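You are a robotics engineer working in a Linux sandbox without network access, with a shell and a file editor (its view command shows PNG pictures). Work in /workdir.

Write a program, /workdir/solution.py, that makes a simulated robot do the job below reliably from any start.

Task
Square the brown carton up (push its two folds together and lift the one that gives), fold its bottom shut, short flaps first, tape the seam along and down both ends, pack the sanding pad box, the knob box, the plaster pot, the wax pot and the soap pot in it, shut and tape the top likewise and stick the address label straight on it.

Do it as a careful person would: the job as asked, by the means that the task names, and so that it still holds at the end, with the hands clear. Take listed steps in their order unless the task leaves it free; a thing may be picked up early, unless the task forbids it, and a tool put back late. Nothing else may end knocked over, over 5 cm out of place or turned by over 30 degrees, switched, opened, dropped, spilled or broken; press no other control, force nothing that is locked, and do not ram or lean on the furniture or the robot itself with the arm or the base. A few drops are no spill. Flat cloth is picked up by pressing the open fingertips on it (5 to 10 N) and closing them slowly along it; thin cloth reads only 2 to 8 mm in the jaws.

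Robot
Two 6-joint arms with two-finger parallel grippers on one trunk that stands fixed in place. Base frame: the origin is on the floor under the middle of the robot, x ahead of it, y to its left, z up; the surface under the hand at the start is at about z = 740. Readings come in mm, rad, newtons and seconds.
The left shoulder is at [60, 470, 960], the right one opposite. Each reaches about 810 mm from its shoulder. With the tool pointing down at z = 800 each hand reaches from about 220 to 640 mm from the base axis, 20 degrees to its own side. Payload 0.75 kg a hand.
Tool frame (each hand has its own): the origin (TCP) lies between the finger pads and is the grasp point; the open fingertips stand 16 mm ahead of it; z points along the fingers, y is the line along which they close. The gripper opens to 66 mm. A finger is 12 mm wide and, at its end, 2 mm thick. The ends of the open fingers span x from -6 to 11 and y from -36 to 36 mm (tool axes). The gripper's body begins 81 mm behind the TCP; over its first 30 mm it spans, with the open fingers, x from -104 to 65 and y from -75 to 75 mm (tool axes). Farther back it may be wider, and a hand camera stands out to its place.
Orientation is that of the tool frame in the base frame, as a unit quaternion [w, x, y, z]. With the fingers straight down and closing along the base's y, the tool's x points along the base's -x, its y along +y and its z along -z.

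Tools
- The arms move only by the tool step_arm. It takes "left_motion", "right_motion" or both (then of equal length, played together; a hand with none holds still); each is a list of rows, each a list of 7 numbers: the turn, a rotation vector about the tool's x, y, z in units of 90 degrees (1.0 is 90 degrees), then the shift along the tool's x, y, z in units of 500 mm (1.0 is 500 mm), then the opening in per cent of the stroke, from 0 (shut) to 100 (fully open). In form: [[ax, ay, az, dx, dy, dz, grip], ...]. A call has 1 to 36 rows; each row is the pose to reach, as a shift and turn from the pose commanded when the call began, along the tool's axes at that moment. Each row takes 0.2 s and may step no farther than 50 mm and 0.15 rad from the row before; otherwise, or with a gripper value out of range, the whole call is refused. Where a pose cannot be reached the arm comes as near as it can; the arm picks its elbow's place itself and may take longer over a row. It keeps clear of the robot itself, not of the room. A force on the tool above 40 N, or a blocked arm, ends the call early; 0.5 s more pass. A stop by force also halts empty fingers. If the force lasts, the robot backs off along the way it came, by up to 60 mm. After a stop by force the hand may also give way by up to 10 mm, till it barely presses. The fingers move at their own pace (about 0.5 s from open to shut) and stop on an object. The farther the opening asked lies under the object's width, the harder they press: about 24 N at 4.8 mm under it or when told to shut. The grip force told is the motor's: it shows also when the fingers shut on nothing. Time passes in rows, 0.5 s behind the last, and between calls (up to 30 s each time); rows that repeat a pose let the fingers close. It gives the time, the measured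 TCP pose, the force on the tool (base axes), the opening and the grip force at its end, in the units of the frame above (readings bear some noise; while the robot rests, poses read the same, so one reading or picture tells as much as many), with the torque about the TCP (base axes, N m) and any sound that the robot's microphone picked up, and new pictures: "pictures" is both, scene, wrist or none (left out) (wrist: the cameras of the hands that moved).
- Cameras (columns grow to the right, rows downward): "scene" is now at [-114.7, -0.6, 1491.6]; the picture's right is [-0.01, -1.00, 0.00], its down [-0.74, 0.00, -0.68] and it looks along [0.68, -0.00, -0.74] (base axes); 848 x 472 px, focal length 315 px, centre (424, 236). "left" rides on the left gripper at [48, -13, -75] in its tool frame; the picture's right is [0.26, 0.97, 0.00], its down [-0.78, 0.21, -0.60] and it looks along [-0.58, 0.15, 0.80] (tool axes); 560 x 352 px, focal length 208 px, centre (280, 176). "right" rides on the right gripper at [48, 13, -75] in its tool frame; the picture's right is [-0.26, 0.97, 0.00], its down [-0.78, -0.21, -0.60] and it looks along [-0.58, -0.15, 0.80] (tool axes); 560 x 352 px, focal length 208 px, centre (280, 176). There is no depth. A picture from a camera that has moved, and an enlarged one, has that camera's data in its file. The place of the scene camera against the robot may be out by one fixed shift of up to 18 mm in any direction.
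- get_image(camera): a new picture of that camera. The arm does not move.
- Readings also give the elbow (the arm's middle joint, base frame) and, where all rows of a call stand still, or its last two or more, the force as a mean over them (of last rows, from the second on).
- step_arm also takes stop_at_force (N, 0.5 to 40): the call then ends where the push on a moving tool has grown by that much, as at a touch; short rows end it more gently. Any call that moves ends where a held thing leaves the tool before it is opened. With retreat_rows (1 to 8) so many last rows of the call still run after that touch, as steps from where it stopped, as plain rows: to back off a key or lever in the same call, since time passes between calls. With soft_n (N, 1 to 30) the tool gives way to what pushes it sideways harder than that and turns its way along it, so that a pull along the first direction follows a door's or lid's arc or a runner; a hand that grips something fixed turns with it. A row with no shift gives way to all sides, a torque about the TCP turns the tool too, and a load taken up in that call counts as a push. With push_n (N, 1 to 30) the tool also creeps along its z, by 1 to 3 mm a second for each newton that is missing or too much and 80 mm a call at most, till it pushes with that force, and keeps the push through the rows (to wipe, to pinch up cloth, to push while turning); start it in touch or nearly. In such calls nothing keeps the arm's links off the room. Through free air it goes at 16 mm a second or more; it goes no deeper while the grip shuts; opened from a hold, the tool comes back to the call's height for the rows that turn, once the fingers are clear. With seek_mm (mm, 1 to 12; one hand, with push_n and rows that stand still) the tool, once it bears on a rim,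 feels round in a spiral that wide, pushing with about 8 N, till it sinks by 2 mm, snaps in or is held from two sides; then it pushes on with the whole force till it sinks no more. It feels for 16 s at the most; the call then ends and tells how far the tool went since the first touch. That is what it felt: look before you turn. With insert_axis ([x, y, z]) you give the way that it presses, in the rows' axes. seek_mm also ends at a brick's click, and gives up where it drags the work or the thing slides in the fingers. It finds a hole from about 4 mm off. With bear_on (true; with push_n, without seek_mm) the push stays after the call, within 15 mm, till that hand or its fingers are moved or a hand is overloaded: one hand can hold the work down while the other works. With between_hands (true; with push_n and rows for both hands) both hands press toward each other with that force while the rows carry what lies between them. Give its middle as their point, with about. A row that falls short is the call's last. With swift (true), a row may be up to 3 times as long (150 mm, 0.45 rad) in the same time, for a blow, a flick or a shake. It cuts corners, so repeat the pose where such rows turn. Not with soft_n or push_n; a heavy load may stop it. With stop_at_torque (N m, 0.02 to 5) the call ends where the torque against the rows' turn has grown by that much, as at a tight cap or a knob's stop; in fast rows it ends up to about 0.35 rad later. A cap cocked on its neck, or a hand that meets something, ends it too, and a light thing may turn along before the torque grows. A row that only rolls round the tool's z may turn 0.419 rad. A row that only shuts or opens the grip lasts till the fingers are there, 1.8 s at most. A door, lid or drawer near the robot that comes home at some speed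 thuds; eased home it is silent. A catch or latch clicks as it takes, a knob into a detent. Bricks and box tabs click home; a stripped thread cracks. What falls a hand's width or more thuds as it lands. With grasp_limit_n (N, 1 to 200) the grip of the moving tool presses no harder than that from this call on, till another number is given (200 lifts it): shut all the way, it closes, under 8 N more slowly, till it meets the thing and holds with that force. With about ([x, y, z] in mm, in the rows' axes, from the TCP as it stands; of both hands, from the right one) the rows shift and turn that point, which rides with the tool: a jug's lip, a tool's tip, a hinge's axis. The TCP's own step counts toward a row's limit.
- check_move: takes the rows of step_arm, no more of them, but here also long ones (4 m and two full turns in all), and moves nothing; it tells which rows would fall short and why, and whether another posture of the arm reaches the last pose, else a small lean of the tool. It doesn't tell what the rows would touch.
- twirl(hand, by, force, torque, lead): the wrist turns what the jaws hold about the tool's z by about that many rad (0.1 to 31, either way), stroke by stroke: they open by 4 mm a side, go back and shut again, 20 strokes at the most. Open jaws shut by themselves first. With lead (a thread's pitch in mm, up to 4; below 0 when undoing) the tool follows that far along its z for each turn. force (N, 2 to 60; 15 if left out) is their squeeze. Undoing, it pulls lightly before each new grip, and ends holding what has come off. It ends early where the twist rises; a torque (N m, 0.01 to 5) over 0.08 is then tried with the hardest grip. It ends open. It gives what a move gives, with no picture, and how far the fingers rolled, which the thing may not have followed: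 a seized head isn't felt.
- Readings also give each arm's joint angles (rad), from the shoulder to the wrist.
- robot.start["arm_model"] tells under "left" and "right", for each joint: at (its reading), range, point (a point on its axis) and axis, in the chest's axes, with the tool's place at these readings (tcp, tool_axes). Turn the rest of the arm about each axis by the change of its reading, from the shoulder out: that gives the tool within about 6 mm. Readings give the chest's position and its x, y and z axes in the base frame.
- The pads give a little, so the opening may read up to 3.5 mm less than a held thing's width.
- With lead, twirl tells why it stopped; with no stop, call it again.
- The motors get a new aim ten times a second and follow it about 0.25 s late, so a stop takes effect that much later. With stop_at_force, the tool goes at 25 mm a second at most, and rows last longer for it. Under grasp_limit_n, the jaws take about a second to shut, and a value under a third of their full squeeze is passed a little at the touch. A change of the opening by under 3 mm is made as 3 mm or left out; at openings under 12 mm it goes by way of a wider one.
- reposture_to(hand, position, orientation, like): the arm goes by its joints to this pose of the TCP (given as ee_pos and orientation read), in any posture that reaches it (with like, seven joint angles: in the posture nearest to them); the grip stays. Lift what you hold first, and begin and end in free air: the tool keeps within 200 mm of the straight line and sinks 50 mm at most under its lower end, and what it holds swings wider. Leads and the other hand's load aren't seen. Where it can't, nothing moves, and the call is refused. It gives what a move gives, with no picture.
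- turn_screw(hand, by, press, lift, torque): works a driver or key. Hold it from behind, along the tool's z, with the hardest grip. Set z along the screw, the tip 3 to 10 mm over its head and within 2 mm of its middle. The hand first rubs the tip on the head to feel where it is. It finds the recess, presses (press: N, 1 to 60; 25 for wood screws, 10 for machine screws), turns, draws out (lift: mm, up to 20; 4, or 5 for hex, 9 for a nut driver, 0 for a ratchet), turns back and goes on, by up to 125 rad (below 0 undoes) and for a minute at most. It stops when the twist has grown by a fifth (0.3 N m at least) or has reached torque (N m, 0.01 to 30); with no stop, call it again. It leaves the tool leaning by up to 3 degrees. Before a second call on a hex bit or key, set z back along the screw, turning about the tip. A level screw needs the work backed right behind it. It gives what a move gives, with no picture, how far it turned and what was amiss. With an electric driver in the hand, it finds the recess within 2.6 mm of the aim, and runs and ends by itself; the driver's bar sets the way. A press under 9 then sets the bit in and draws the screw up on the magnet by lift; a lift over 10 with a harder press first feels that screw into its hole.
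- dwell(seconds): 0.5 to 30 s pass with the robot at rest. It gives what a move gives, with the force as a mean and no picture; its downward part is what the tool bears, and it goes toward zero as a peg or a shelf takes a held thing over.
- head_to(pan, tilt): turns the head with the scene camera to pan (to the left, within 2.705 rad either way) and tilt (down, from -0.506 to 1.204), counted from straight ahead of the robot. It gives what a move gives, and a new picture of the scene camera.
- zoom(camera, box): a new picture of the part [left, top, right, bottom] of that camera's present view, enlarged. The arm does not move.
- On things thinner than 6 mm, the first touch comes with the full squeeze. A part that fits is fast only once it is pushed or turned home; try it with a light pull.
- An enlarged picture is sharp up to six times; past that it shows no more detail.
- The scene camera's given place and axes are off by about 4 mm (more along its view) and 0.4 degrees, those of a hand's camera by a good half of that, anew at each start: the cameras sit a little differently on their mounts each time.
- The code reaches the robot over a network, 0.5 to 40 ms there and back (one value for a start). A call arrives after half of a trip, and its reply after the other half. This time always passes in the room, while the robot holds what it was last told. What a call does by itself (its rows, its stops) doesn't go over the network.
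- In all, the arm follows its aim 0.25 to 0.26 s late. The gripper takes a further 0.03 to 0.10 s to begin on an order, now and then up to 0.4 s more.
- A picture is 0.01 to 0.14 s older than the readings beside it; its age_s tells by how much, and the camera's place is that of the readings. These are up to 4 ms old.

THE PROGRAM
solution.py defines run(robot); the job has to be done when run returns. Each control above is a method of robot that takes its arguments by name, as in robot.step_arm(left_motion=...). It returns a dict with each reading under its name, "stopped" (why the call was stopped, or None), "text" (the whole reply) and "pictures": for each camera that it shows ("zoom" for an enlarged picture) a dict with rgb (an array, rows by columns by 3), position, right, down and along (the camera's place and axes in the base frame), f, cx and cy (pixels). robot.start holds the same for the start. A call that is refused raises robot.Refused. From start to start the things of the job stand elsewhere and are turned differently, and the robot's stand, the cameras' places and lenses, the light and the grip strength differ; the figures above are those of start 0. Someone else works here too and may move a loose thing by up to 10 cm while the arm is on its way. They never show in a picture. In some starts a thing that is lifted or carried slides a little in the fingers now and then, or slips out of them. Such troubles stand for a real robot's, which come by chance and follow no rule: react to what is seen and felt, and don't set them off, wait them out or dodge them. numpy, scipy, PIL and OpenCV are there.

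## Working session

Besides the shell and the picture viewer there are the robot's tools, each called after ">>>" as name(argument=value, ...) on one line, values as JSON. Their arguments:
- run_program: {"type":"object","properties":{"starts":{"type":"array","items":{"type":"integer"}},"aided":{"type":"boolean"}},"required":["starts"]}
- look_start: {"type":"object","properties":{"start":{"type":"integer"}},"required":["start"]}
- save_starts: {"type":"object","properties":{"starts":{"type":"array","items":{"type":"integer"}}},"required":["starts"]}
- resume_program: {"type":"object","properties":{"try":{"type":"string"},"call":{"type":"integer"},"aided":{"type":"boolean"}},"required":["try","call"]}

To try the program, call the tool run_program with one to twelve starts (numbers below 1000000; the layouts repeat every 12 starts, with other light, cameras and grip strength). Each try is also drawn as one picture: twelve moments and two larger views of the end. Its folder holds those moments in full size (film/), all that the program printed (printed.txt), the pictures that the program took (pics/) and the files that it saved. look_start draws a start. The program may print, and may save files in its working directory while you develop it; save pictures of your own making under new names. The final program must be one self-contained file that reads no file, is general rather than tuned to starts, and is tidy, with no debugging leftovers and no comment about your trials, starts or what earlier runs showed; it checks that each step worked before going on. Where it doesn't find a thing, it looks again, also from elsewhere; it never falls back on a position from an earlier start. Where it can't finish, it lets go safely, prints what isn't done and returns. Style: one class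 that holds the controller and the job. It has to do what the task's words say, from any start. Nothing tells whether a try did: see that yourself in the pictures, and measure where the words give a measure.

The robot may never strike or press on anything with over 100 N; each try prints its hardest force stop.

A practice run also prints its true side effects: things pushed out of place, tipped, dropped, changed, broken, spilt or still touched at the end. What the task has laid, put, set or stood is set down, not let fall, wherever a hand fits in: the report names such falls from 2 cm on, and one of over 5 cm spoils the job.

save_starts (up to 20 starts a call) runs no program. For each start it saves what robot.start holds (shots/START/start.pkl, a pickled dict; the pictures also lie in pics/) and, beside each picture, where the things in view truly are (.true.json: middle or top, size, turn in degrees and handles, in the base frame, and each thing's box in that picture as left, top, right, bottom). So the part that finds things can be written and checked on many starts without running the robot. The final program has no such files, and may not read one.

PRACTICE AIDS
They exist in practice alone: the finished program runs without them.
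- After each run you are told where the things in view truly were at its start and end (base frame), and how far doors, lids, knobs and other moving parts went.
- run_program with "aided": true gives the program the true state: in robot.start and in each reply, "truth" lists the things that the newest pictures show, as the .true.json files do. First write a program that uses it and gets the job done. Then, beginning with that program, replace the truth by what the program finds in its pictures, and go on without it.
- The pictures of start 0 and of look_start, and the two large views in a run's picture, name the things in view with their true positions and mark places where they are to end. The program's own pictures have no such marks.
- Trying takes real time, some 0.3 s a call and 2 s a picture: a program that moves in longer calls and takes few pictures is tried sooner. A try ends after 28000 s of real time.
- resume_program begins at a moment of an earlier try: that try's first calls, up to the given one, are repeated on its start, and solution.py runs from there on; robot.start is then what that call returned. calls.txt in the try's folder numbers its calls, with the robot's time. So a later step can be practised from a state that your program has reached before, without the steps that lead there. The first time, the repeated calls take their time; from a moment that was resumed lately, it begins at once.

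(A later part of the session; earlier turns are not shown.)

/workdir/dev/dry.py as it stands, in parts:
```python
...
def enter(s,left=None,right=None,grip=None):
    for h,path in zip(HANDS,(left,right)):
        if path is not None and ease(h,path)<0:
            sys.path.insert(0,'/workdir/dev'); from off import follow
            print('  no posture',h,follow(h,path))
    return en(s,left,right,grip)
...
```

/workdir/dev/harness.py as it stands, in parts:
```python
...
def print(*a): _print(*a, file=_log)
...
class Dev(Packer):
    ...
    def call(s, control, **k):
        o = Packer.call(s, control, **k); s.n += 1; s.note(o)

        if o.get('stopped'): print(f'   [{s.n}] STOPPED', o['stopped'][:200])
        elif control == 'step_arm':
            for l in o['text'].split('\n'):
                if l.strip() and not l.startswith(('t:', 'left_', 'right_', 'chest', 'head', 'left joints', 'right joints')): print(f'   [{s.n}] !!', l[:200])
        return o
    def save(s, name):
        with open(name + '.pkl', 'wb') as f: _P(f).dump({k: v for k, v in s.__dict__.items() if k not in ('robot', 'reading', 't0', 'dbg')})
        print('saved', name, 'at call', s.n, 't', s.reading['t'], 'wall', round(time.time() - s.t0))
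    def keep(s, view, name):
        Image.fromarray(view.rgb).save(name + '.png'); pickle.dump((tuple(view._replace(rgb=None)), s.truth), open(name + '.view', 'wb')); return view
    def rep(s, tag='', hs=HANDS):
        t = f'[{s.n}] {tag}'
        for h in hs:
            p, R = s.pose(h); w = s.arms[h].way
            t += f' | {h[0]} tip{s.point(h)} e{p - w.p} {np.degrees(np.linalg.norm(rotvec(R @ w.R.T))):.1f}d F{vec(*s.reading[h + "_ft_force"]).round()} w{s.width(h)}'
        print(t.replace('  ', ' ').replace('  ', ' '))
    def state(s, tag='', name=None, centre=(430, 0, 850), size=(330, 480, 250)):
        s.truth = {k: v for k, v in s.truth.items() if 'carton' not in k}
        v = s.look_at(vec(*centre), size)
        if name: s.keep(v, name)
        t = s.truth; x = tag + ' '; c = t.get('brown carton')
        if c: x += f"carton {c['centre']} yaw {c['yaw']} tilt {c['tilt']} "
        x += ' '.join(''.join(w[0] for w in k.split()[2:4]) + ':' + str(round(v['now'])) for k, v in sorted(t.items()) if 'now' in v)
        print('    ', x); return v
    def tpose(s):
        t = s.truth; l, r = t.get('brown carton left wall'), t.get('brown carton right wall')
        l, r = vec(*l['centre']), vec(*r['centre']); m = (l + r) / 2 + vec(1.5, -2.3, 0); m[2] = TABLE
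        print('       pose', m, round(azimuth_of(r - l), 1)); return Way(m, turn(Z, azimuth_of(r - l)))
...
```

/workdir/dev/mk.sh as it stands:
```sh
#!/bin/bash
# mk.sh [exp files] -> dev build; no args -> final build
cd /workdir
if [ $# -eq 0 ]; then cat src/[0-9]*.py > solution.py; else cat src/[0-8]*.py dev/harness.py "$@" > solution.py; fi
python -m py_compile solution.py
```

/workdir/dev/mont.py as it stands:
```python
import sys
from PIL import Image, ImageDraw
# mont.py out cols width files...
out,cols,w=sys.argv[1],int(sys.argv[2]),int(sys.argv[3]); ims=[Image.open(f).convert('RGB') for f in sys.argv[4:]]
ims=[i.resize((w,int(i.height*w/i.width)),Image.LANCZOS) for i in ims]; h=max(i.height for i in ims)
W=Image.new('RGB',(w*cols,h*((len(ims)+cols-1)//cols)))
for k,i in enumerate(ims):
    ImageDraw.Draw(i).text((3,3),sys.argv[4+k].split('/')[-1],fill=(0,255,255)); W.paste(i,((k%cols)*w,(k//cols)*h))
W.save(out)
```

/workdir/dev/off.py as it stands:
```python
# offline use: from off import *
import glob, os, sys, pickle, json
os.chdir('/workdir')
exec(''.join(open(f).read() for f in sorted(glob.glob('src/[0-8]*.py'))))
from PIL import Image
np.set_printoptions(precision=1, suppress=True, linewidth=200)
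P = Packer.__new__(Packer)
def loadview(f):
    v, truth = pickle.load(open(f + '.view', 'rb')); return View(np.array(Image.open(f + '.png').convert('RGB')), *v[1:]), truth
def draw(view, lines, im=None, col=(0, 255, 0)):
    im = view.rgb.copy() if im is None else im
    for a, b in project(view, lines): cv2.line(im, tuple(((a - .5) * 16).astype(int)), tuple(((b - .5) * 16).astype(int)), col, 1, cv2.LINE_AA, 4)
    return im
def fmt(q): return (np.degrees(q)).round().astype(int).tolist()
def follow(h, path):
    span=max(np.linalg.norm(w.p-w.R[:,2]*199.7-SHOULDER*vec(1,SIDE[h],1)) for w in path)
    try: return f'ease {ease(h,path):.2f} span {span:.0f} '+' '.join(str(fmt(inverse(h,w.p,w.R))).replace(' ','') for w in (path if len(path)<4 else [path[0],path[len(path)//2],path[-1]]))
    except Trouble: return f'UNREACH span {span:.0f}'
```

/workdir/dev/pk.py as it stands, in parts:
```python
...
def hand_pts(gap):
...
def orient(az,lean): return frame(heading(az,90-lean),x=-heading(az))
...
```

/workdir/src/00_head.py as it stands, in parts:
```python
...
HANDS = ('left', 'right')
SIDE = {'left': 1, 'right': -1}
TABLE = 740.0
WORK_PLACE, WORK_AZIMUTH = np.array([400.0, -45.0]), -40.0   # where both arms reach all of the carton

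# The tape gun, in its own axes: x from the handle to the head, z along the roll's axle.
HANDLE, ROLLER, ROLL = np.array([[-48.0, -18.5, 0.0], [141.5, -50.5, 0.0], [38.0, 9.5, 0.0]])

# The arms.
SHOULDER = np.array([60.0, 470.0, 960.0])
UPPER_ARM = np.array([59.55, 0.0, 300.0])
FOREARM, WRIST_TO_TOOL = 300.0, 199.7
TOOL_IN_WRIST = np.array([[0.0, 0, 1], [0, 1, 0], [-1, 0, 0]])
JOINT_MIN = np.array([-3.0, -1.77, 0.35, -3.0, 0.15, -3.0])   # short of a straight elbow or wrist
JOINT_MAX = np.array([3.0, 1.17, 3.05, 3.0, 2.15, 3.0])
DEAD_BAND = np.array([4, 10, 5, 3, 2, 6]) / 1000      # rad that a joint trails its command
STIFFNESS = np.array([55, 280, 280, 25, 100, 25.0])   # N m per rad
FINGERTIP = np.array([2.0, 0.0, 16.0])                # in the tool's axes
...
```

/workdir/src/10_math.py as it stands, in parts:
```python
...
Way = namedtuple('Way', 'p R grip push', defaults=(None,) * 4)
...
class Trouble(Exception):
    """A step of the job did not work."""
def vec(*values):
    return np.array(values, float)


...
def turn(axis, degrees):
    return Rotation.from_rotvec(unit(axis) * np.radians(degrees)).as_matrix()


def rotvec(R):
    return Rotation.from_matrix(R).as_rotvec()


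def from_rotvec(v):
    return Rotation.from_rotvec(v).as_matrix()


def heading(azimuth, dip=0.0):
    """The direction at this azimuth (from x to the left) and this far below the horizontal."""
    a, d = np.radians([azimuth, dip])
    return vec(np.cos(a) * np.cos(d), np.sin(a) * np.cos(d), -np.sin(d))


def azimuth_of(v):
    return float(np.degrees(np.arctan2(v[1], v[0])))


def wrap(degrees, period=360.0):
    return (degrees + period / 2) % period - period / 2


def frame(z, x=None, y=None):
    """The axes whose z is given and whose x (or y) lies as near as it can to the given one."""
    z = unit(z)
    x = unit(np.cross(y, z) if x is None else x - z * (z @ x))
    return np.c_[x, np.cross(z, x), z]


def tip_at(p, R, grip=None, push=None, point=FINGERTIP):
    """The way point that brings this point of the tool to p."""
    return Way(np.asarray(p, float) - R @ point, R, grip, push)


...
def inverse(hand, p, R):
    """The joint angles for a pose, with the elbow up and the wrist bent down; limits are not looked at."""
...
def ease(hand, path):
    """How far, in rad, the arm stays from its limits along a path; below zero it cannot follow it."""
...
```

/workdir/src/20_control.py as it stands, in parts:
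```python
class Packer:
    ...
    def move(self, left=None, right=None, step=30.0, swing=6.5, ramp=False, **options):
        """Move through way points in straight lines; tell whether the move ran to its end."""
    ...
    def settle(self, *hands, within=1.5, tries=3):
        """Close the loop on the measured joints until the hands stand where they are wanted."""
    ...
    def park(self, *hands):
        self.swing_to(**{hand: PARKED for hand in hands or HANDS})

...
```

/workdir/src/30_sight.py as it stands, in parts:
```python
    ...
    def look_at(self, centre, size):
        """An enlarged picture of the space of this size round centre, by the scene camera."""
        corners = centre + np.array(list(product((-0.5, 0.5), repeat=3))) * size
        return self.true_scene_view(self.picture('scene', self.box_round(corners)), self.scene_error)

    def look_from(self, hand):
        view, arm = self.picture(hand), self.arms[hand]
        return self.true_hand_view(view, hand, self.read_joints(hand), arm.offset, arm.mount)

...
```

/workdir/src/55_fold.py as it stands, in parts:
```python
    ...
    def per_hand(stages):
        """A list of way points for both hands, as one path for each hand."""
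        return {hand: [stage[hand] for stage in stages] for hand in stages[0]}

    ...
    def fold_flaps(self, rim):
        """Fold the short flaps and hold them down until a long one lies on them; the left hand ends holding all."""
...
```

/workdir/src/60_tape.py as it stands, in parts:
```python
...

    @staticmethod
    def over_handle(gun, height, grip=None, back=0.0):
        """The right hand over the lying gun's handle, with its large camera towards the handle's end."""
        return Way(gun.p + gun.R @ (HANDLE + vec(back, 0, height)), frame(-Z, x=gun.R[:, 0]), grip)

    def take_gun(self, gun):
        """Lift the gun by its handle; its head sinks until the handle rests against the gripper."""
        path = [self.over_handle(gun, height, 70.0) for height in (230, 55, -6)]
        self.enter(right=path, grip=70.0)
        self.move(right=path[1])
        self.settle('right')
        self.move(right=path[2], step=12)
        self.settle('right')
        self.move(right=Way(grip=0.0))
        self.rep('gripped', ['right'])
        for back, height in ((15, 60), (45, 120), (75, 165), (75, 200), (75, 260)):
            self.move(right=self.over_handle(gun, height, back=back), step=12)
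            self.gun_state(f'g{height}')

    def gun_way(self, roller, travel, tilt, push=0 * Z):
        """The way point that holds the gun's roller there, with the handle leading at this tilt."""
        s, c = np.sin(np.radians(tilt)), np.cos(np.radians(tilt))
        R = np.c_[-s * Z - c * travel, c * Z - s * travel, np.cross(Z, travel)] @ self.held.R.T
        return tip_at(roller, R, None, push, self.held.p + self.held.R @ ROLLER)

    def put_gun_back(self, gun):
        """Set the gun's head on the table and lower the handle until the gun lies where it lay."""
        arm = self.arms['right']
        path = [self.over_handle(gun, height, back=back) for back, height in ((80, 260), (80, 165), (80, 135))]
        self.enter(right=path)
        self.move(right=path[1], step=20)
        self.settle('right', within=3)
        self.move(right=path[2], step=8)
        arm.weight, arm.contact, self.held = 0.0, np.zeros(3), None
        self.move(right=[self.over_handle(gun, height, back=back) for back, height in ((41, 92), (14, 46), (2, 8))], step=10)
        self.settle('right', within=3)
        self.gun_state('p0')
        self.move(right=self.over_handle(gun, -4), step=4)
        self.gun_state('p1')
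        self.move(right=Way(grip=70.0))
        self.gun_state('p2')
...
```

```bash
cd /workdir/dev; cat > pk2.py <<'E'
from pk import *
from scipy.optimize import minimize
G={'pad':(85,50,34,0),'knob':(50,45,40,0),'plaster':(54,54,62,1),'wax':(54,54,40,1),'soap':(42,42,68,1)}
TIP={'pad':14,'knob':20,'plaster':42,'wax':20,'soap':46}
def dense(gap):
    P=list(hand_pts(gap))
    for s in (1,-1):
        for d in range(0,87,6):
            hw=6+.33*min(d,68); P+=[(2+x,s*y,16-d) for x in (-hw,0,hw) for y in (gap/2+.14*d,gap/2+2+.36*min(d,75))]
    P+=list(product((-22,22),range(-75,76,15),(-70,)))+list(product((40,52,65),(-25,-12,0),(-66,)))
    return np.array(P,float)
HP={n:dense(min(66,G[n][1]+12+(5 if n=='knob' else 0))) for n in G}
def sdf(n,c,yaw,base,Q):
    L,W,H,rnd=G[n]; q=(Q[:,:2]-c)@turn(Z,yaw)[:2,:2]
    if rnd: d=np.hypot(*q.T)-L/2
    else: e=abs(q)-(L/2,W/2); d=np.where((e>0).all(1),np.hypot(*e.T),e.max(1))
    return np.maximum(d,Q[:,2]-base-H)
def outline(n,c,yaw):
    L,W,H,rnd=G[n]; a=np.arange(32)*np.pi/16; q=np.c_[np.cos(a),np.sin(a)]
    q=q*L/2 if rnd else q/abs(q).max(1)[:,None]*(L/2,W/2)
    return c+q@turn(Z,yaw)[:2,:2].T
def cons(x,place=(400,-45),az=-40):
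    out={}; done=[]
    for n,(u,w,yaw,lean) in zip(G,x.reshape(-1,4)):
        c=vec(u,w); base=41 if n=='knob' else 7 if abs(u)>15 else 3.5; R=orient(yaw,lean); tip=vec(u,w,base+TIP[n])
        Q=(HP[n]-FINGERTIP)@R.T+tip; q=Q[Q[:,2]<192]
        out[n+' ends']=120-abs(q[:,0]).max(); out[n+' sides']=85-abs(q[:,1]).max()
        O=outline(n,c,yaw); out[n+' wall']=min(120-abs(O[:,0]).max(),85-abs(O[:,1]).max())
        for m,cm,ym,bm in done:
            out[n+' hand '+m]=sdf(m,cm,ym,bm,Q).min()+1
            if not(n=='knob'): out[n+' '+m]=sdf(m,cm,ym,bm,np.c_[O,0*O[:,0]+base]).min()
            else: out['stack']=min(42-abs(u-cm[0]),25-abs(w-cm[1]))-10
        W=vec(*place,TABLE)+turn(Z,az)@(tip-R[:,2]*216); out[n+' reach']=(592-np.linalg.norm(W-SHOULDER))+8
        out[n+' lean']=35-lean+8
        done.append((n,c,yaw,base))
    return out
def cost(x):
    v=np.array(list(cons(x).values())); return np.log(np.exp(-v/1.0).sum())
for x0 in ([70,0,0,30, 75,0,0,28, -3,35,60,32, -5,-33,-50,30, -52,0,0,-5],[70,0,0,30, 75,0,0,28, -3,35,60,32, -55,0,0,-5, -3,-35,-60,32],[68,0,0,30, 75,0,0,28, -5,45,90,30, -10,-15,-40,15, -60,0,0,-10]):
    r=minimize(cost,vec(*x0),method='BFGS',options=dict(maxiter=60,eps=.2)); c=cons(r.x)
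    print(r.x.reshape(-1,4).round().tolist(),{k:round(v,1) for k,v in sorted(c.items(),key=lambda k:k[1])[:14]})
E
time python pk2.py
```

```text
[[74.0, 0.0, 1.0, 30.0], [75.0, 0.0, -0.0, 28.0], [-15.0, 52.0, 62.0, 29.0], [-6.0, -27.0, -60.0, 24.0], [-52.0, -0.0, 0.0, -5.0]] {'pad wall': np.float64(2.5), 'wax hand pad': np.float64(2.7), 'wax hand plaster': np.float64(3.1), 'plaster ends': np.float64(4.2), 'wax sides': np.float64(4.6), 'soap hand plaster': np.float64(5.4), 'soap wax': np.float64(5.8), 'plaster wall': np.float64(6.5), 'knob reach': np.float64(7.5), 'pad sides': np.float64(8.5), 'wax hand knob': np.float64(8.8), 'soap sides': np.float64(9.9), 'knob sides': np.float64(10.0), 'wax pad': np.float64(11.4)}
[[69.0, -1.0, -0.0, 30.0], [74.0, -0.0, -0.0, 30.0], [-6.0, 37.0, 58.0, 32.0], [-61.0, -2.0, 5.0, -8.0], [-3.0, -37.0, -61.0, 27.0]] {'plaster hand pad': np.float64(5.5), 'wax hand plaster': np.float64(6.9), 'pad wall': np.float64(8.0), 'wax sides': np.float64(8.0), 'plaster pad': np.float64(8.2), 'soap hand pad': np.float64(8.6), 'soap hand plaster': np.float64(8.7), 'pad sides': np.float64(8.9), 'wax ends': np.float64(9.0), 'plaster ends': np.float64(9.4), 'knob sides': np.float64(9.9), 'soap pad': np.float64(11.2), 'plaster lean': np.float64(11.4), 'wax reach': np.float64(11.5)}
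[[68.0, -0.0, -0.0, 30.0], [75.0, 0.0, -0.0, 28.0], [-15.0, 44.0, 75.0, 29.0], [-10.0, -12.0, -37.0, 5.0], [-60.0, 0.0, 0.0, -10.0]] {'wax hand plaster': np.float64(-6.6), 'wax sides': np.float64(-5.9), 'wax plaster': np.float64(1.8), 'plaster reach': np.float64(2.1), 'soap reach': np.float64(2.7), 'wax hand pad': np.float64(3.0), 'soap wax': np.float64(3.3), 'wax reach': np.float64(5.1), 'soap hand plaster': np.float64(5.7), 'knob reach': np.float64(7.3), 'plaster hand pad': np.float64(7.7), 'wax pad': np.float64(8.6), 'pad wall': np.float64(9.5), 'soap sides': np.float64(10.0)}
real	0m8.696s
user	0m8.345s
sys	0m0.161s
```

```bash
cd /workdir; python - <<'E'
import re
s=open('src/00_head.py').read()
s=s.replace('''WORK_PLACE, WORK_AZIMUTH = np.array([400.0, -45.0]), -40.0   # where both arms reach all of the carton
''','''WORK_PLACE, WORK_AZIMUTH = np.array([400.0, -45.0]), -40.0   # where both arms reach all of the carton
PACK_PLACE = np.array([410.0, -30.0])
WALL, FLAP = 104.5, 83.5                                     # the carton's height when shut, and a flap's

# The goods. place is where each goes in the carton: along, across and above the table. The hand barely fits
# between the flaps, so it points in at yaw from the carton's length and at lean from the vertical.
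Good = namedtuple('Good', 'name size round place yaw lean')
GOODS = (Good('sanding pad box', (85, 50, 34), False, (69, 0, 7), 0, 30),
         Good('knob box', (50, 45, 40), False, (72, 0, 41), 0, 30),
         Good('plaster pot', (54, 54, 62), True, (-8, 38, 3.5), 58, 32),
         Good('wax pot', (54, 54, 40), True, (-61, -2, 7), 5, -8),
         Good('soap pot', (42, 42, 68), True, (-3, -37, 3.5), -61, 27))
BOARD = TABLE + 9                                            # the goods stand on it
''')
open('src/00_head.py','w').write(s)
E
cat > src/70_pack.py <<'E'

    # ---------------------------------------------------------------- packing

    def turn_over(self, carton):
        """Clamp the carton between the fingertips; the left hand rolls it upright about the right one's tip."""
        def holds(f, height, roll, force=0.0, out=0.0):
            R = turn(Z, azimuth + f * wrap(WORK_AZIMUTH - azimuth))
            middle, w = vec(*(carton.p[:2] + f * (PACK_PLACE - carton.p[:2])), TABLE + height), R[:, 1]
            rolled = R @ turn(Y, ROLL_SENSE * roll) @ frame(heading(-90, 20 * np.cos(np.radians(roll))), x=ROLL_X * Z)
            return dict(left=tip_at(middle + (90 + out) * w, rolled, 100.0, -force * w),
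                        right=tip_at(middle - (90 + out) * w, R @ frame(heading(90, 25), x=-Z), 0.0, force * w))

        azimuth, held_at = azimuth_of(carton.R[:, 0]), 84
        low = WALL + FLAP - held_at
        approach = [holds(0, 260, 0, out=25), holds(0, low, 0, out=18), holds(0, low, 0, out=8)]
        rolling = [holds(roll / 180, 180, roll, 7) for roll in range(0, 181, 15)]
        leave = [holds(1, held_at, 180, out=20), holds(1, 260, 180, out=35)]
        self.enter(**self.per_hand(approach + rolling + leave))
        self.move(**self.per_hand(approach[:2]))
        self.settle(*HANDS, within=2.5)
        self.move(**self.per_hand([holds(0, low, 0), holds(0, low, 0, 3), holds(0, low, 0, 7)]), step=4)
        self.rep('clamped'); self.state('clamped', 'v0')
        self.move(**rolling[0], step=12)
        self.rep('lifted'); self.state('lifted', 'v1')
        self.move(**self.per_hand(rolling[1:7]), swing=5)
        self.rep('90'); self.state('90', 'v2')
        self.move(**self.per_hand(rolling[7:]), swing=5)
        self.rep('180'); self.state('180', 'v3')
        self.move(**holds(1, held_at + 15, 180, 7), step=12)
        self.rep('low'); self.state('low', 'v4')
        self.move(**holds(1, held_at - 2, 180, 7), step=3)
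        self.rep('down'); self.state('down', 'v5')
        self.move(**self.per_hand([holds(1, held_at, 180, 3), holds(1, held_at, 180), leave[0]]), step=5)
        self.move(**leave[1])
E
cat > dev/t.py <<'E'
from off import *
for sense in (1,-1):
  for rx in (1,-1):
    for az in (-35,-40):
        R=turn(Z,az); w=R[:,1]; m=vec(395,-48,TABLE)
        path=[tip_at(m+h*Z+90*w,R@turn(Y,sense*r)@frame(heading(-90,20*np.cos(np.radians(r))),x=rx*Z)) for h,r in [(260,0),(104,0)]+[(180,r) for r in range(0,181,15)]+[(84,180),(260,180)]]
        print(sense,rx,az,follow('left',path))
print(follow('right',[tip_at(m+h*Z-90*w,R@frame(heading(90,25),x=-Z)) for h in (260,84,180)]))
E
cd dev; python t.py
```

```text
1 1 -35 ease -1.00 span 611 [29,53,41,70,94,84] [28,65,48,87,97,157] [29,53,41,70,94,-95]
1 1 -40 UNREACH span 637
1 -1 -35 ease -1.00 span 614 [29,53,41,70,94,-95] [28,66,45,87,97,-21] [29,53,41,70,94,84]
1 -1 -40 UNREACH span 639
-1 1 -35 ease -1.00 span 614 [29,53,41,70,94,84] [28,66,45,87,97,-21] [29,53,41,70,94,-95]
-1 1 -40 UNREACH span 639
-1 -1 -35 ease -1.00 span 611 [29,53,41,70,94,-95] [28,65,48,87,97,157] [29,53,41,70,94,84]
-1 -1 -40 UNREACH span 637
ease -0.12 span 287 [53,-10,135,-163,11,165] [53,25,141,-176,51,179] [53,4,140,-174,29,176]
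```

```bash
cd /workdir; python - <<'E'
s=open('src/70_pack.py').read()
a=s.index("        def holds(f, height"); b=s.index("        azimuth, held_at")
s=s[:a]+'''        def holds(f, height, roll, force=0.0, out=0.0):
            R = turn(Z, azimuth + f * wrap(WORK_AZIMUTH - azimuth) + 25 * np.sin(f * np.pi))
            middle, w = vec(*(carton.p[:2] + f * (PACK_PLACE - carton.p[:2])), TABLE + height), R[:, 1]
            rolled = R @ turn(Y, -roll) @ frame(heading(-90, 30 * np.cos(np.radians(roll))), x=Z)
            return dict(left=tip_at(middle + (91 + out) * w, rolled, 100.0, -force * w),
                        right=tip_at(middle - (91 + out) * w, frame(heading(88, 30), x=-Z), 0.0, force * w))

'''+s[b:]
s+='''
    @staticmethod
    def hand_outline(gap):
        """Points on the underside of the gripper, from between the fingertips and in the tool's axes."""
        fingers = [(x * (6 + back / 3), y * (gap / 2 + 2 + 0.36 * back), -back)
                   for x, y, back in product((-1, 0, 1), (-1, 1), range(0, 80, 10))]
        rail = product((-24, 20), range(-75, 76, 15), [-88])
        cameras = [*product((38, 63), (-25, 0), [-82]), *product([-103], (-22, 22), [-112])]
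        return np.array([*fingers, *rail, *cameras], float)

    @staticmethod
    def room_round(good, pose, points):
        """How near these points come to a standing good."""
        q = np.abs((points - pose.p) @ pose.R)
        beyond = np.hypot(q[:, 0], q[:, 1]) - good.size[0] / 2 if good.round else (q[:, :2] - vec(*good.size[:2]) / 2).max(1)
        return np.maximum(beyond, points[:, 2] - pose.p[2] - good.size[2]).min()

    def plan_packing(self, good, standing, carton):
        """The way points that take a good, from the side where the hand has most room, and set it in its place."""
        pose, lift = standing[good], max(14, good.size[2] - 21) * Z
        u, up = carton.R[:, 0], WALL + FLAP
        target = carton.p + carton.R @ good.place + lift
        R = carton.R @ frame(heading(good.yaw, 90 - good.lean), x=-heading(good.yaw))
        clear = TABLE + up + 6 - (self.hand_outline(0) @ R.T)[48:, 2].min()
        inside = [tip_at(vec(*target[:2], TABLE + up + 22) + lift - 20 * u, turn(carton.R[:, 1], -14) @ R),
                  tip_at(vec(*target[:2], clear), R), tip_at(target + 9 * Z, R), tip_at(target, R)]
        options = []
        for side, more in product(range(0, 360, 15 if good.round else 180 if good.size[0] > 60 else 90), (0, 10)):
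            azimuth = azimuth_of(pose.R[:, 0]) + side
            R = frame(heading(azimuth, 90 - good.lean - more), x=-heading(azimuth))
            width = good.size[0 if side % 180 else 1]
            points = pose.p + lift + self.hand_outline(66) @ R.T
            room = min([self.room_round(other, standing[other], points) for other in standing if other != good] + [20])
            high = tip_at(vec(*pose.p[:2], TABLE + 150) + lift, R)
            path = [high, tip_at(pose.p + lift + 75 * Z, R), tip_at(pose.p + lift, R)]
            margin = ease('left', path + [high] + self.carry(high, inside[0]) + inside)
            if margin > 0:
                options.append((room + 40 * min(margin, 0.3) - 2 * more, width, path))
        if not options:
            raise Trouble(f'the {good.name} is out of reach')
        return *max(options, key=lambda option: option[0])[1:], inside

    @staticmethod
    def carry(start, end):
        """A way from over the goods to over the carton, which rises above the flaps first."""
        spin = from_rotvec(rotvec(end.R @ start.R.T) / 4)
        return [Way(vec(*(0.75 * start.p + 0.25 * end.p)[:2], end.p[2]), spin @ start.R), end]

    def pack(self, good, standing, carton):
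        width, path, inside = self.plan_packing(good, standing, carton)
        print(good.name, 'az', round(azimuth_of(-path[0].R[:, 0])), [np.degrees(inverse('left', *w[:2])).round() for w in (path[2], inside[0], inside[3])])
        self.enter(left=path, grip=100.0)
        self.move(left=path[1])
        self.settle('left')
        self.look_from('left') and self.keep(self.look_from('left'), 'w' + good.name[:4])
        self.move(left=path[2], step=15)
        self.settle('left')
        self.move(left=Way(grip=0.0))
        self.rep('gripped', ['left'])
        self.move(left=[path[0]] + self.carry(path[0], inside[0]))
        self.move(left=inside[1], step=20)
        self.settle('left')
        self.state('in', 'a' + good.name[:4], carton.p + 100 * Z, (250, 250, 200))
        self.move(left=inside[2], step=15)
        self.settle('left')
        self.move(left=inside[3], step=3)
        self.rep('down', ['left'])
        self.move(left=Way(grip=min(100.0, (width + 9) / 0.66)))
        self.move(left=inside[1], step=15)
        self.move(left=[inside[0], self.carry(path[0], inside[0])[0]])
'''
open('src/70_pack.py','w').write(s)
E
cat >> dev/harness.py <<'E'
    def tgoods(s):
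        t = s.truth
        return {g: Way(vec(t[g.name]['centre'][0] + 1.5, t[g.name]['centre'][1] - 2.3, BOARD), turn(Z, t[g.name]['yaw'])) for g in GOODS}
    def where(s, carton):
        print('      ', ' '.join(f"{g.name[:4]}{((vec(*t['centre']) + vec(1.5, -2.3, -g.size[2] / 2) - carton.p) @ carton.R).round()} t{t['tilt']}" for g in GOODS if (t := s.truth.get(g.name))))
E
cat > dev/e1.py <<'E'
def run(robot):
    b=Dev(robot,'044_start6/back'); OBST['carton']=((391,-51),-35,(247,177,186),0)
    b.turn_over(Way(vec(391.5,-50.8,TABLE),turn(Z,-34.8))); b.park()
    b.state('over','v6'); b.save('over')
    if not DRY: b.tpose(); b.keep(b.look_at(vec(410,-30,830),(320,320,200)),'open')
    if DRY:
        carton=Way(vec(*PACK_PLACE,TABLE),turn(Z,WORK_AZIMUTH)); OBST['carton']=(PACK_PLACE,-40,(247,177,186),0)
        standing=b.tgoods()
        for g in GOODS: b.pack(g,standing,carton); standing.pop(g)
        b.park()
        b.fold_flaps(Way(carton.p+(WALL-2)*Z,carton.R))
E
dev/mk.sh dev/e1.py; python dev/dry.py 2>&1 | tail -40
```

```text
  no posture left UNREACH span 627
dry TROUBLE the work lies out of reach [('run', 941), ('turn_over', 778), ('enter', 80), ('enter', 323)]
```

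```bash
cd /workdir/dev; cat > t.py <<'E'
from off import *
def span(h,w): return round(np.linalg.norm(w.p-w.R[:,2]*199.7-SHOULDER*vec(1,SIDE[h],1)))
for c,az in (((391,-51),-35),((400,-45),-40),((410,-30),-40),((400,-30),-30),((385,-20),-15)):
    R=turn(Z,az); w=R[:,1]; m=vec(*c,TABLE)
    print(c,az,[[span('left',tip_at(m+h*Z+(91+out)*w,R@frame(heading(-90,d),x=Z))) for d in (0,20,30,40,50)] for h,out in ((104,0),(104,18),(180,0),(260,25))])
E
python t.py
```

```text
(391, -51) -35 [[586, 575, 572, 571, 572], [589, 577, 573, 572, 572], [576, 574, 575, 579, 583], [579, 587, 592, 599, 606]]
(400, -45) -40 [[617, 605, 600, 597, 596], [621, 609, 604, 600, 598], [607, 604, 604, 605, 607], [613, 619, 623, 627, 631]]
(410, -30) -40 [[619, 607, 602, 598, 596], [624, 611, 606, 601, 598], [609, 606, 605, 606, 607], [616, 621, 625, 628, 631]]
(400, -30) -30 [[559, 547, 545, 545, 547], [560, 548, 546, 545, 547], [548, 546, 549, 553, 559], [550, 559, 565, 573, 581]]
(385, -20) -15 [[464, 453, 454, 460, 471], [461, 450, 450, 456, 465], [450, 452, 459, 470, 484], [446, 460, 472, 487, 504]]
```

```bash
cd /workdir; sed -i 's/rolled = R @ turn(Y, -roll) @ frame(heading(-90, 30 \*/rolled = R @ turn(Y, -40 - roll) @ frame(heading(-90, 33 */; s/azimuth_of(carton.R\[:, 0\]), 84/azimuth_of(carton.R[:, 0]), 70/; s/holds(roll \/ 180, 180, roll, 7)/holds(roll \/ 180, 195, roll, 7)/' src/70_pack.py; dev/mk.sh dev/e1.py; python dev/dry.py 2>&1 | tail -40
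```

```text
sanding pad box az -66 [array([ -2.,  41.,  91.,  41.,  45., -97.]), array([ 58.,  35.,  65., -20.,  39.,  29.]), array([ 56.,  62.,  48., -12.,  42.,  23.])]
knob box az -66 [array([ -1.,  58.,  54.,  32.,  60., -82.]), array([ 58.,  35.,  64., -19.,  40.,  28.]), array([ 56.,  59.,  46., -11.,  47.,  21.])]
plaster pot az 114 [array([ 28.,  54.,  59., -19.,  93., 145.]), array([ 65.,  32.,  64., -40.,  72.,  95.]), array([ 62.,  57.,  54., -34.,  68.,  93.])]
wax pot az 114 [array([ -2.,  54.,  56.,   8.,  67., 109.]), array([58., 33., 56., -1., 85., 23.]), array([56., 61., 43.,  3., 83., 20.])]
soap pot az -156 [array([   4.,   41.,   80.,   13.,   83., -156.]), array([ 53.,  27.,  68.,  21.,  54., -58.]), array([ 52.,  52.,  60.,  26.,  52., -63.])]
  dry[70] fold_flaps:656 {'left deck': 13.74}
  dry[75] fold_flaps:665 {'left limit5': 0.05}
dry ok t 191 calls 79 {'left': [63, 28, 108, -89, 17, 106], 'right': [17, 44, 63, 50, 94, -23]}
```

>>> resume_program(try="044_start6", call=172, aided=true)

```text
start 6: the program crashed; ended at 334 s after 19 calls; force stops 2, the hardest at 41 N; side effects: none; picture: runs/045_start6/film.png
truly, at the start (base frame, mm): brown carton middle [435.0, 80.0, 742.0], turned -90.0 degrees; sanding pad box middle [567.0, 392.0, 766.0], turned 114.0 degrees; brown carton inside top [390.0, 80.0, 828.0], turned -90.0 degrees; knob box middle [665.0, 388.0, 769.0], turned 114.0 degrees; plaster pot middle [502.0, 317.0, 780.0], turned 114.0 degrees; wax pot middle [630.0, 466.0, 769.0], turned 114.0 degrees; soap pot middle [467.0, 396.0, 783.0], turned 114.0 degrees; address label middle [439.0, -445.0, 815.0], turned -90.0 degrees; brown carton back bottom flap middle [341.0, -90.0, 752.0],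 turned to 0.0 degrees (shut 90.0, open 0.0); brown carton back wall middle [435.0, -90.0, 752.0], turned to 178.0 degrees (shut 90.0, open 0.0); brown carton front bottom flap middle [341.0, 80.0, 742.0], turned to 0.0 degrees (shut 90.0, open 0.0); brown carton left bottom flap middle [345.0, 115.0, 749.0], turned to 0.0 degrees (shut 90.0, open 0.0); brown carton back top flap middle [529.0, -90.0, 752.0], turned to 0.0 degrees (shut 90.0, open 0.0); brown carton left wall middle [435.0, 115.0, 749.0], turned to 2.0 degrees (shut 90.0, open 0.0); brown carton front top flap middle [529.0, 80.0, 742.0], turned to 0.0 degrees (shut 90.0, open 0.0); brown carton left top flap middle [525.0, 115.0, 749.0], turned to 0.0 degrees (shut 90.0, open 0.0)
truly, at the end (base frame, mm): brown carton middle [359.0, -232.0, 792.0], turned 173.0 degrees; sanding pad box middle [567.0, 392.0, 766.0], turned 114.0 degrees; brown carton inside top [369.0, -146.0, 748.0], turned 173.0 degrees; knob box middle [665.0, 388.0, 769.0], turned 114.0 degrees; plaster pot middle [502.0, 317.0, 780.0], turned 114.0 degrees; wax pot middle [630.0, 466.0, 769.0], turned 114.0 degrees; soap pot middle [467.0, 396.0, 783.0], turned 114.0 degrees; address label middle [439.0, -445.0, 815.0], turned -90.0 degrees; label feeder middle [465.0, -445.0, 777.0], turned -90.0 degrees; brown carton front top flap middle [364.0, -192.0, 858.0], turned to 70.5 degrees (shut 90.0, open 0.0); red tape gun middle [466.0, -313.0, 769.0], turned 0.0 degrees; brown carton right top flap middle [245.0, -132.0, 882.0], turned to 0.1 degrees (shut 90.0, open 0.0)
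truly, parts that move: brown carton back bottom flap turns from 90 (shut) to 0 (open) degrees: 0 at the start, 0 to 90.3 on the way, 90 at the end; brown carton back wall turns from 90 (shut) to 0 (open) degrees: 178 at the start, 92.3 to 178 on the way, 92.3 at the end; brown carton front bottom flap turns from 90 (shut) to 0 (open) degrees: 0 at the start, 0 to 90 on the way, 90 at the end; brown carton left bottom flap turns from 90 (shut) to 0 (open) degrees: 0 at the start, 0 to 90 on the way, 89.7 at the end; brown carton back top flap turns from 90 (shut) to 0 (open) degrees: 0 at the start, -1.2 to 1.5 on the way, -1.2 at the end; brown carton left wall turns from 90 (shut) to 0 (open) degrees: 2 at the start, 2 to 87.7 on the way, 87.7 at the end; brown carton front top flap turns from 90 (shut) to 0 (open) degrees: 0 at the start, 0 to 129.6 on the way, 70.5 at the end; brown carton left top flap turns from 90 (shut) to 0 (open) degrees: 0 at the start, -0.2 to 0 on the way, -0.2 at the end
Traceback (most recent call last):
  File "solution.py", line 943, in run
    if not DRY: b.tpose(); b.keep(b.look_at(vec(410,-30,830),(320,320,200)),'open')
                ~~~~~~~^^
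  File "solution.py", line 914, in tpose
    l, r = vec(*l['centre']), vec(*r['centre']); m = (l + r) / 2 + vec(1.5, -2.3, 0); m[2] = TABLE
                ~^^^^^^^^^^
TypeError: 'NoneType' object is not subscriptable
```

```bash
cd /workdir; r=$(ls -d runs/*|tail -1); cat $r/log.txt | cut -c1-250; rm tmp/m.png; python dev/mont.py tmp/m.png 3 600 $r/v?.png $r/open.png
```

```text
[176] clamped | l tip[444.6 24.5 854.4] e[ 1. 0.6 -3.5] 0.7d F[12. 6. -3.] w65.9 | r tip[ 338.7 -125.6 856.2] e[-0.8 0. -1.8] 1.1d F[ -6. -11. 3.] w0.0
     clamped carton [338.0, -120.0, 876.0] yaw -34.0 tilt 90 bb:90 bw:92 fb:90 ft:1 lb:90 lw:88 rb:90 rw:88
[178] lifted | l tip[442.3 24. 928.1] e[-1.3 0.1 -6.9] 1.1d F[ 5. 8. -5.] w65.9 | r tip[ 335.6 -126. 932.6] e[-3.9 -0.5 -2.4] 1.0d F[-6. -9. -5.] w0.0
     lifted carton [347.0, -129.0, 939.0] yaw -51.0 tilt 93 bb:90 bt:0 bw:92 fb:90 ft:1 lb:90 lw:88 rb:90
   [180] !! heard: thud
[180] 90 | l tip[395.8 29. 934.1] e[-23.7 -19.8 -0.9] 2.7d F[-6. 2. 2.] w65.9 | r tip[ 371.5 -117.2 938. ] e[-9.3 11.9 2.9] 1.6d F[-5. -2. 0.] w0.0
     90 carton [376.0, -170.0, 792.0] yaw 157.0 tilt 90 bt:2 bw:92 fb:90 ft:1 lt:0 lw:88 rb:90 rt:0 rw:88
[182] 180 | l tip[433.7 10.4 935.5] e[-33.7 -29.5 0.3] 4.2d F[-7. 4. 2.] w65.9 | r tip[357.1 -98.1 940.2] e[5.4 1.5 5. ] 1.3d F[ 5. 2. -2.] w0.0
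     180 carton [376.0, -170.0, 792.0] yaw 157.0 tilt 90 bb:90 bt:2 bw:92 fb:90 ft:1 lt:0 rb:90 rt:0 rw:88
   [184] STOPPED stopped in row 8 (right hand): the force on the tool passed its limit at 41 N (the readings are from after the stop); the commanded pose is now the measured one
[184] low | l tip[433.6 11.4 860.4] e[0. 0. 0.] 0.0d F[ 1. -2. -4.] w65.9 | r tip[369.4 -81.5 925.8] e[0. 0. 0.] 0.0d F[ 1. -1. 2.] w0.0
     low carton [378.0, -168.0, 792.0] yaw 156.0 tilt 90 bb:90 bt:1 bw:92 ft:10 lb:90 lt:0 rb:90 rt:0 rw:88
   [186] STOPPED stopped in row 20 (right hand): the force on the tool passed its limit at 40 N (the readings are from after the stop); the commanded pose is now the measured one
[186] down | l tip[436.8 9.9 847.6] e[0. 0. 0.] 0.0d F[ 0. 1. -0.] w65.6 | r tip[374.3 -72.7 928.7] e[0. 0. 0.] 0.0d F[-1. -2. 2.] w0.0
     down carton [379.0, -166.0, 792.0] yaw 156.0 tilt 90 bb:90 bt:2 bw:92 ft:16 lb:90 lt:0 rb:90 rt:0 rw:88
   [188] !! stops so far: 2, the hardest at 41 N
   [189] !! stops so far: 2, the hardest at 41 N
   [190] !! stops so far: 2, the hardest at 41 N
     over carton [359.0, -232.0, 792.0] yaw 173.0 tilt 90 ft:70 rt:0
saved over at call 191 t 333.9 wall 79Traceback (most recent call last):
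  File "/workdir/dev/mont.py", line 4, in <module>
    out,cols,w=sys.argv[1],int(sys.argv[2]),int(sys.argv[3]); ims=[Image.open(f).convert('RGB') for f in sys.argv[4:]]
                                                                   ~~~~~~~~~~^^^
    fp = builtins.open(filename, "rb")
FileNotFoundError: [Errno 2] No such file or directory: 'runs/045_start6/open.png'
```

View /workdir/tmp/m.png

```text
The path /workdir/tmp/m.png does not exist. Please provide a valid path.
```

```bash
cd /workdir; r=runs/045_start6; python dev/mont.py tmp/m.png 2 800 $r/v[0-2].png $r/v4.png
```

```text
(no output)
```

View /workdir/tmp/m.png

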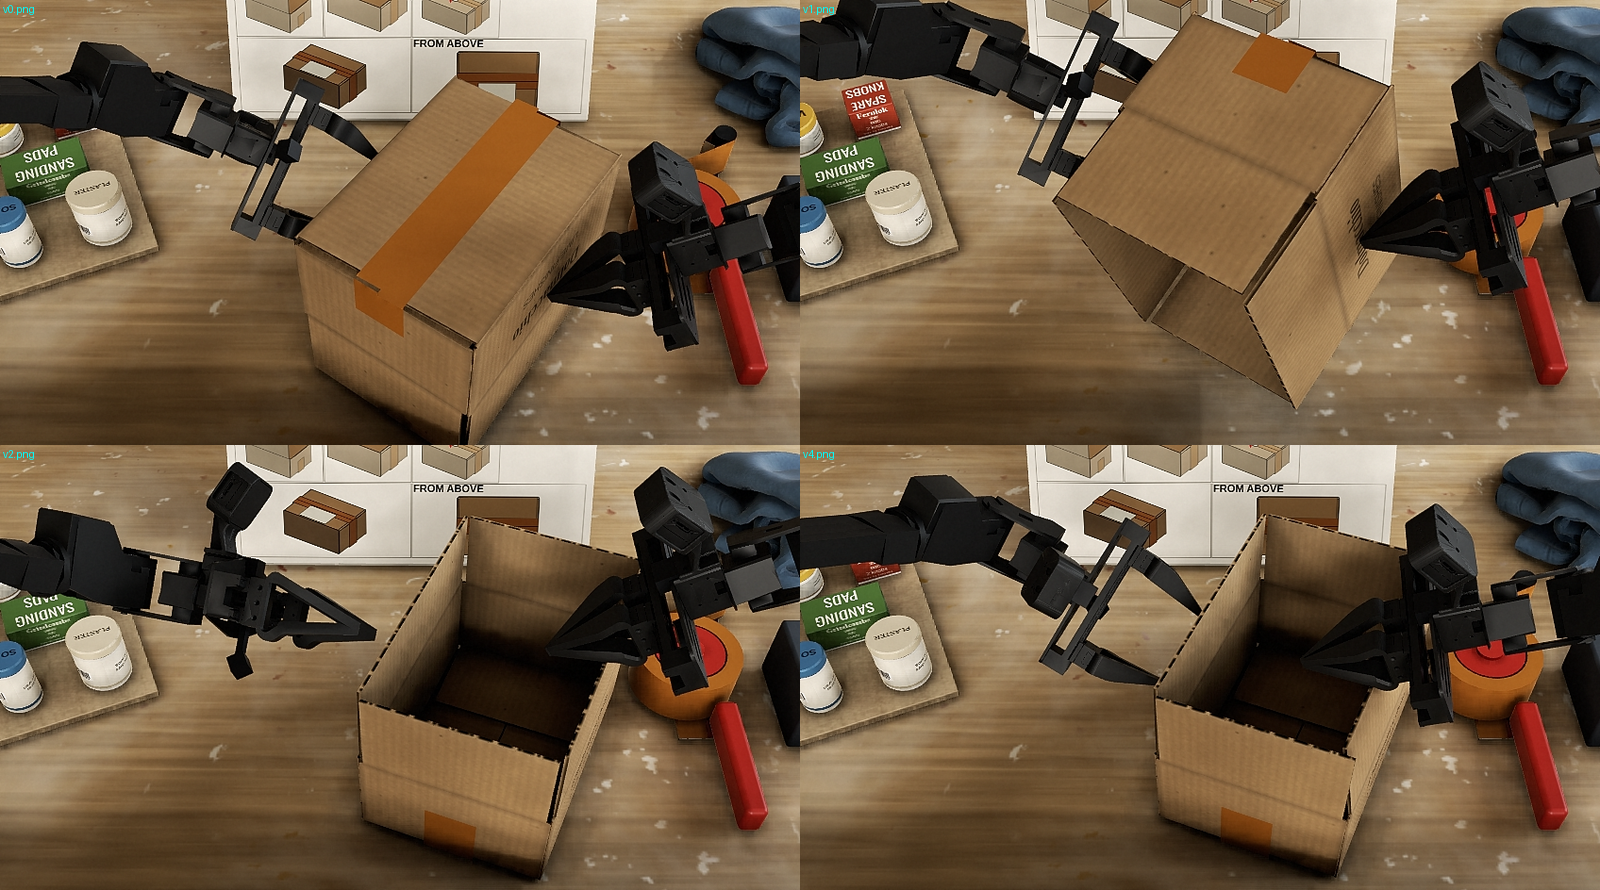

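```bash
cd /workdir; ls runs/045_start6/film; python dev/mont.py tmp/m.png 2 800 $(ls runs/045_start6/film/* | sed -n '10p;13p;14p') start0/pics/000_scene.png
```

```text
00_208s.png
01_225s.png
02_225s.png
03_238s.png
04_251s.png
05_268s.png
06_268s.png
07_287s.png
08_306s.png
09_325s.png
10_325s.png
11_334s.png
```

View /workdir/tmp/m.png

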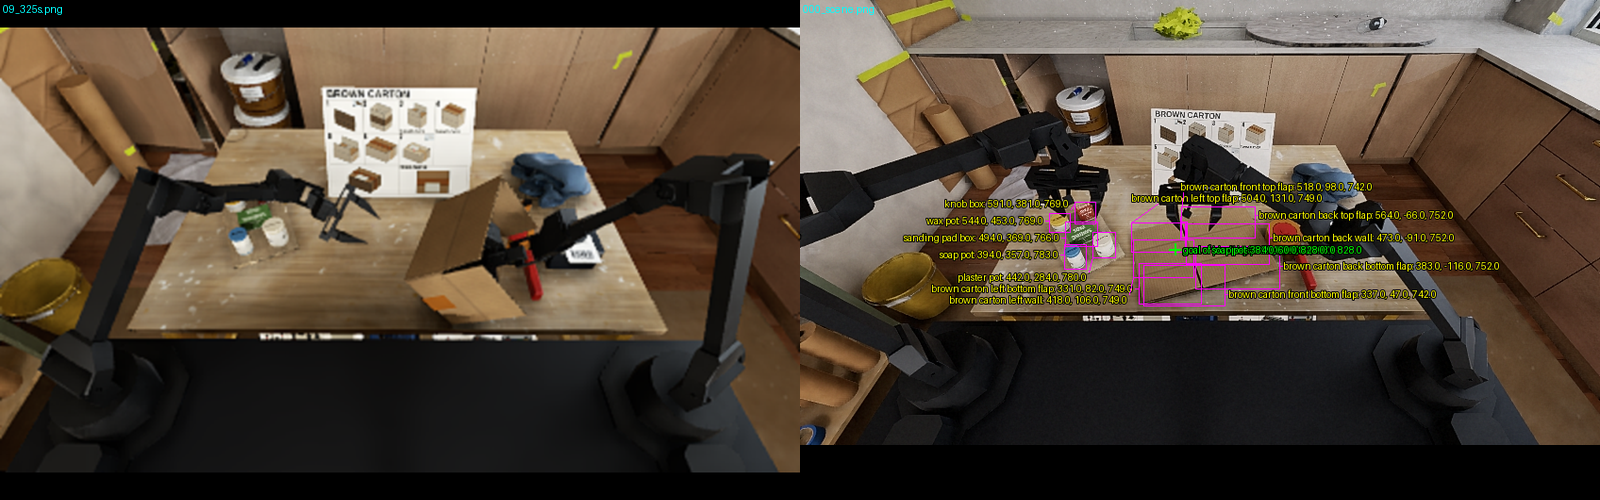

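```bash
cd /workdir; python - <<'E'
s=open('src/70_pack.py').read()
a=s.index("    def turn_over"); b=s.index("    @staticmethod\n    def hand_outline")
s=s[:a]+'''    def turn_over(self, carton):
        """Lift the carton between two fingertips below its centre of weight, so that it swings over, and roll it down."""
        def holds(pose, along, height, force=7.0, out=0.0, across=0.0):
            w, pivot = pose.R[:, 1], pose.p + pose.R @ vec(along, across, height)
            return {hand: tip_at(pivot + SIDE[hand] * (91.5 + out) * w,
                                 frame(heading(azimuth_of(-SIDE[hand] * w) + 25, 28), x=-Z), 0.0,
                                 -SIDE[hand] * force * w) for hand in HANDS}

        goal, aside, low = Way(vec(*PACK_PLACE, TABLE), turn(Z, WORK_AZIMUTH)), 30, 88
        high, reach = WALL + FLAP - low, 123.5 + aside
        radius, flat = np.hypot(reach, low), np.arctan2(reach, low)
        approach = [holds(carton, -aside, height, 0, out) for height, out in ((260, 25), (high, 18), (high, 8))]
        lifting = [holds(carton, along - aside, height) for along, height in ((12, high + 20), (25, 160), (25, 200))]
        landing = [holds(goal, aside + 25 + 1.1 * (radius * np.sin(angle) - reach), radius * np.cos(angle) - 1, across=20)
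                   for angle in np.linspace(0, flat, 7)]
        over = holds(goal, aside + 25 - 1.1 * reach, 200, across=20)
        leave = [holds(goal, aside, height, 0, out) for height, out in ((low, 0), (low, 20), (260, 35))]
        self.enter(**self.per_hand(approach + lifting + [over] + landing + leave), grip=0.0)
        self.move(**self.per_hand(approach[:2]))
        self.settle(*HANDS, within=2)
        self.move(**self.per_hand([holds(carton, -aside, high, force) for force in (0, 3, 7)]), step=4)
        self.rep('clamped'); self.state('clamped', 'v0')
        self.move(**self.per_hand(lifting[:2]), step=8)
        self.rep('lifted'); self.state('lifted', 'v1')
        self.move(**self.per_hand(lifting[2:]), step=8)
        self.rep('lifted'); self.state('lifted', 'v2')
        self.move(**over, step=12)
        self.rep('over'); self.state('over', 'v3')
        self.move(**self.per_hand(landing[:4]), step=8)
        self.rep('half'); self.state('half', 'v4')
        self.move(**self.per_hand(landing[4:]), step=8)
        self.rep('down'); self.state('down', 'v5')
        self.move(**holds(goal, aside, low - 1), step=6)
        self.move(**self.per_hand([holds(goal, aside, low, 3)] + leave[:2]), step=5)
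        self.move(**leave[2])

'''+s[b:]
open('src/70_pack.py','w').write(s)
s=open('dev/harness.py').read()
s=s.replace("        l, r = vec(*l['centre'])","""        if not (l and r):
            c = t['brown carton']; print('       only', c['centre'], c['yaw']); return
        l, r = vec(*l['centre'])""")
s=s.replace("if l.strip() and not l.startswith(('t:',","if l.strip() and not l.startswith(('t:', 'stops so',")
open('dev/harness.py','w').write(s)
E
dev/mk.sh dev/e1.py; python dev/dry.py 2>&1 | grep -v ' az '| tail -40
```

```text
  dry[8] turn_over:794 {'left limit2': 0.04}
  dry[71] fold_flaps:656 {'left deck': 13.74}
  dry[76] fold_flaps:665 {'left limit5': 0.05}
dry ok t 190 calls 80 {'left': [63, 28, 108, -89, 17, 106], 'right': [17, 44, 63, 50, 94, -23]}
```

```bash
cd /workdir; cat > dev/e1.py <<'E'
def run(robot):
    b=Dev(robot,'044_start6/back'); OBST['carton']=((391,-51),-35,(247,177,186),0)
    b.turn_over(Way(vec(391.5,-50.8,TABLE),turn(Z,-34.8))); b.park()
    b.state('over','v6'); b.save('over')
    carton=Way(vec(*PACK_PLACE,TABLE),turn(Z,WORK_AZIMUTH)); OBST['carton']=(PACK_PLACE,-40,(247,177,186),0)
    if not DRY:
        b.keep(b.look_at(vec(410,-30,830),(320,320,200)),'open'); c=b.truth['brown carton']; print(c)
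        R=turn(Z,wrap(c['yaw']+40,180)-40); s=1 if abs(wrap(c['yaw']+40))<90 else -1
        carton=Way(vec(c['centre'][0]+1.5,c['centre'][1]-2.3,TABLE)+s*86.75*R[:,1],R); print(carton.p,azimuth_of(R[:,0])); b.tpose()
        if c['centre'][2]>800 or np.linalg.norm(carton.p[:2]-PACK_PLACE)>20: return
        b.keep(b.look_at(vec(510,390,780),(380,330,80)),'goods')
    standing=b.tgoods()
    for g in GOODS:
        b.pack(g,standing,carton); standing.pop(g)
        if not DRY: b.state(g.name,'b'+g.name[:4],carton.p+100*Z,(250,250,200)); b.where(carton)
    b.park(); b.state('packed','packed',carton.p+100*Z,(250,250,200)); b.save('packed')
    if not DRY: b.where(carton); b.tpose()
E
dev/mk.sh dev/e1.py; python dev/dry.py 2>&1 | grep -v ' az '| tail -40
```

```text
  dry[8] turn_over:794 {'left limit2': 0.04}
dry ok t 161 calls 68 {'left': [-30, -35, 130, 0, 85, 0], 'right': [-30, -35, 130, 0, 85, 0]}
```

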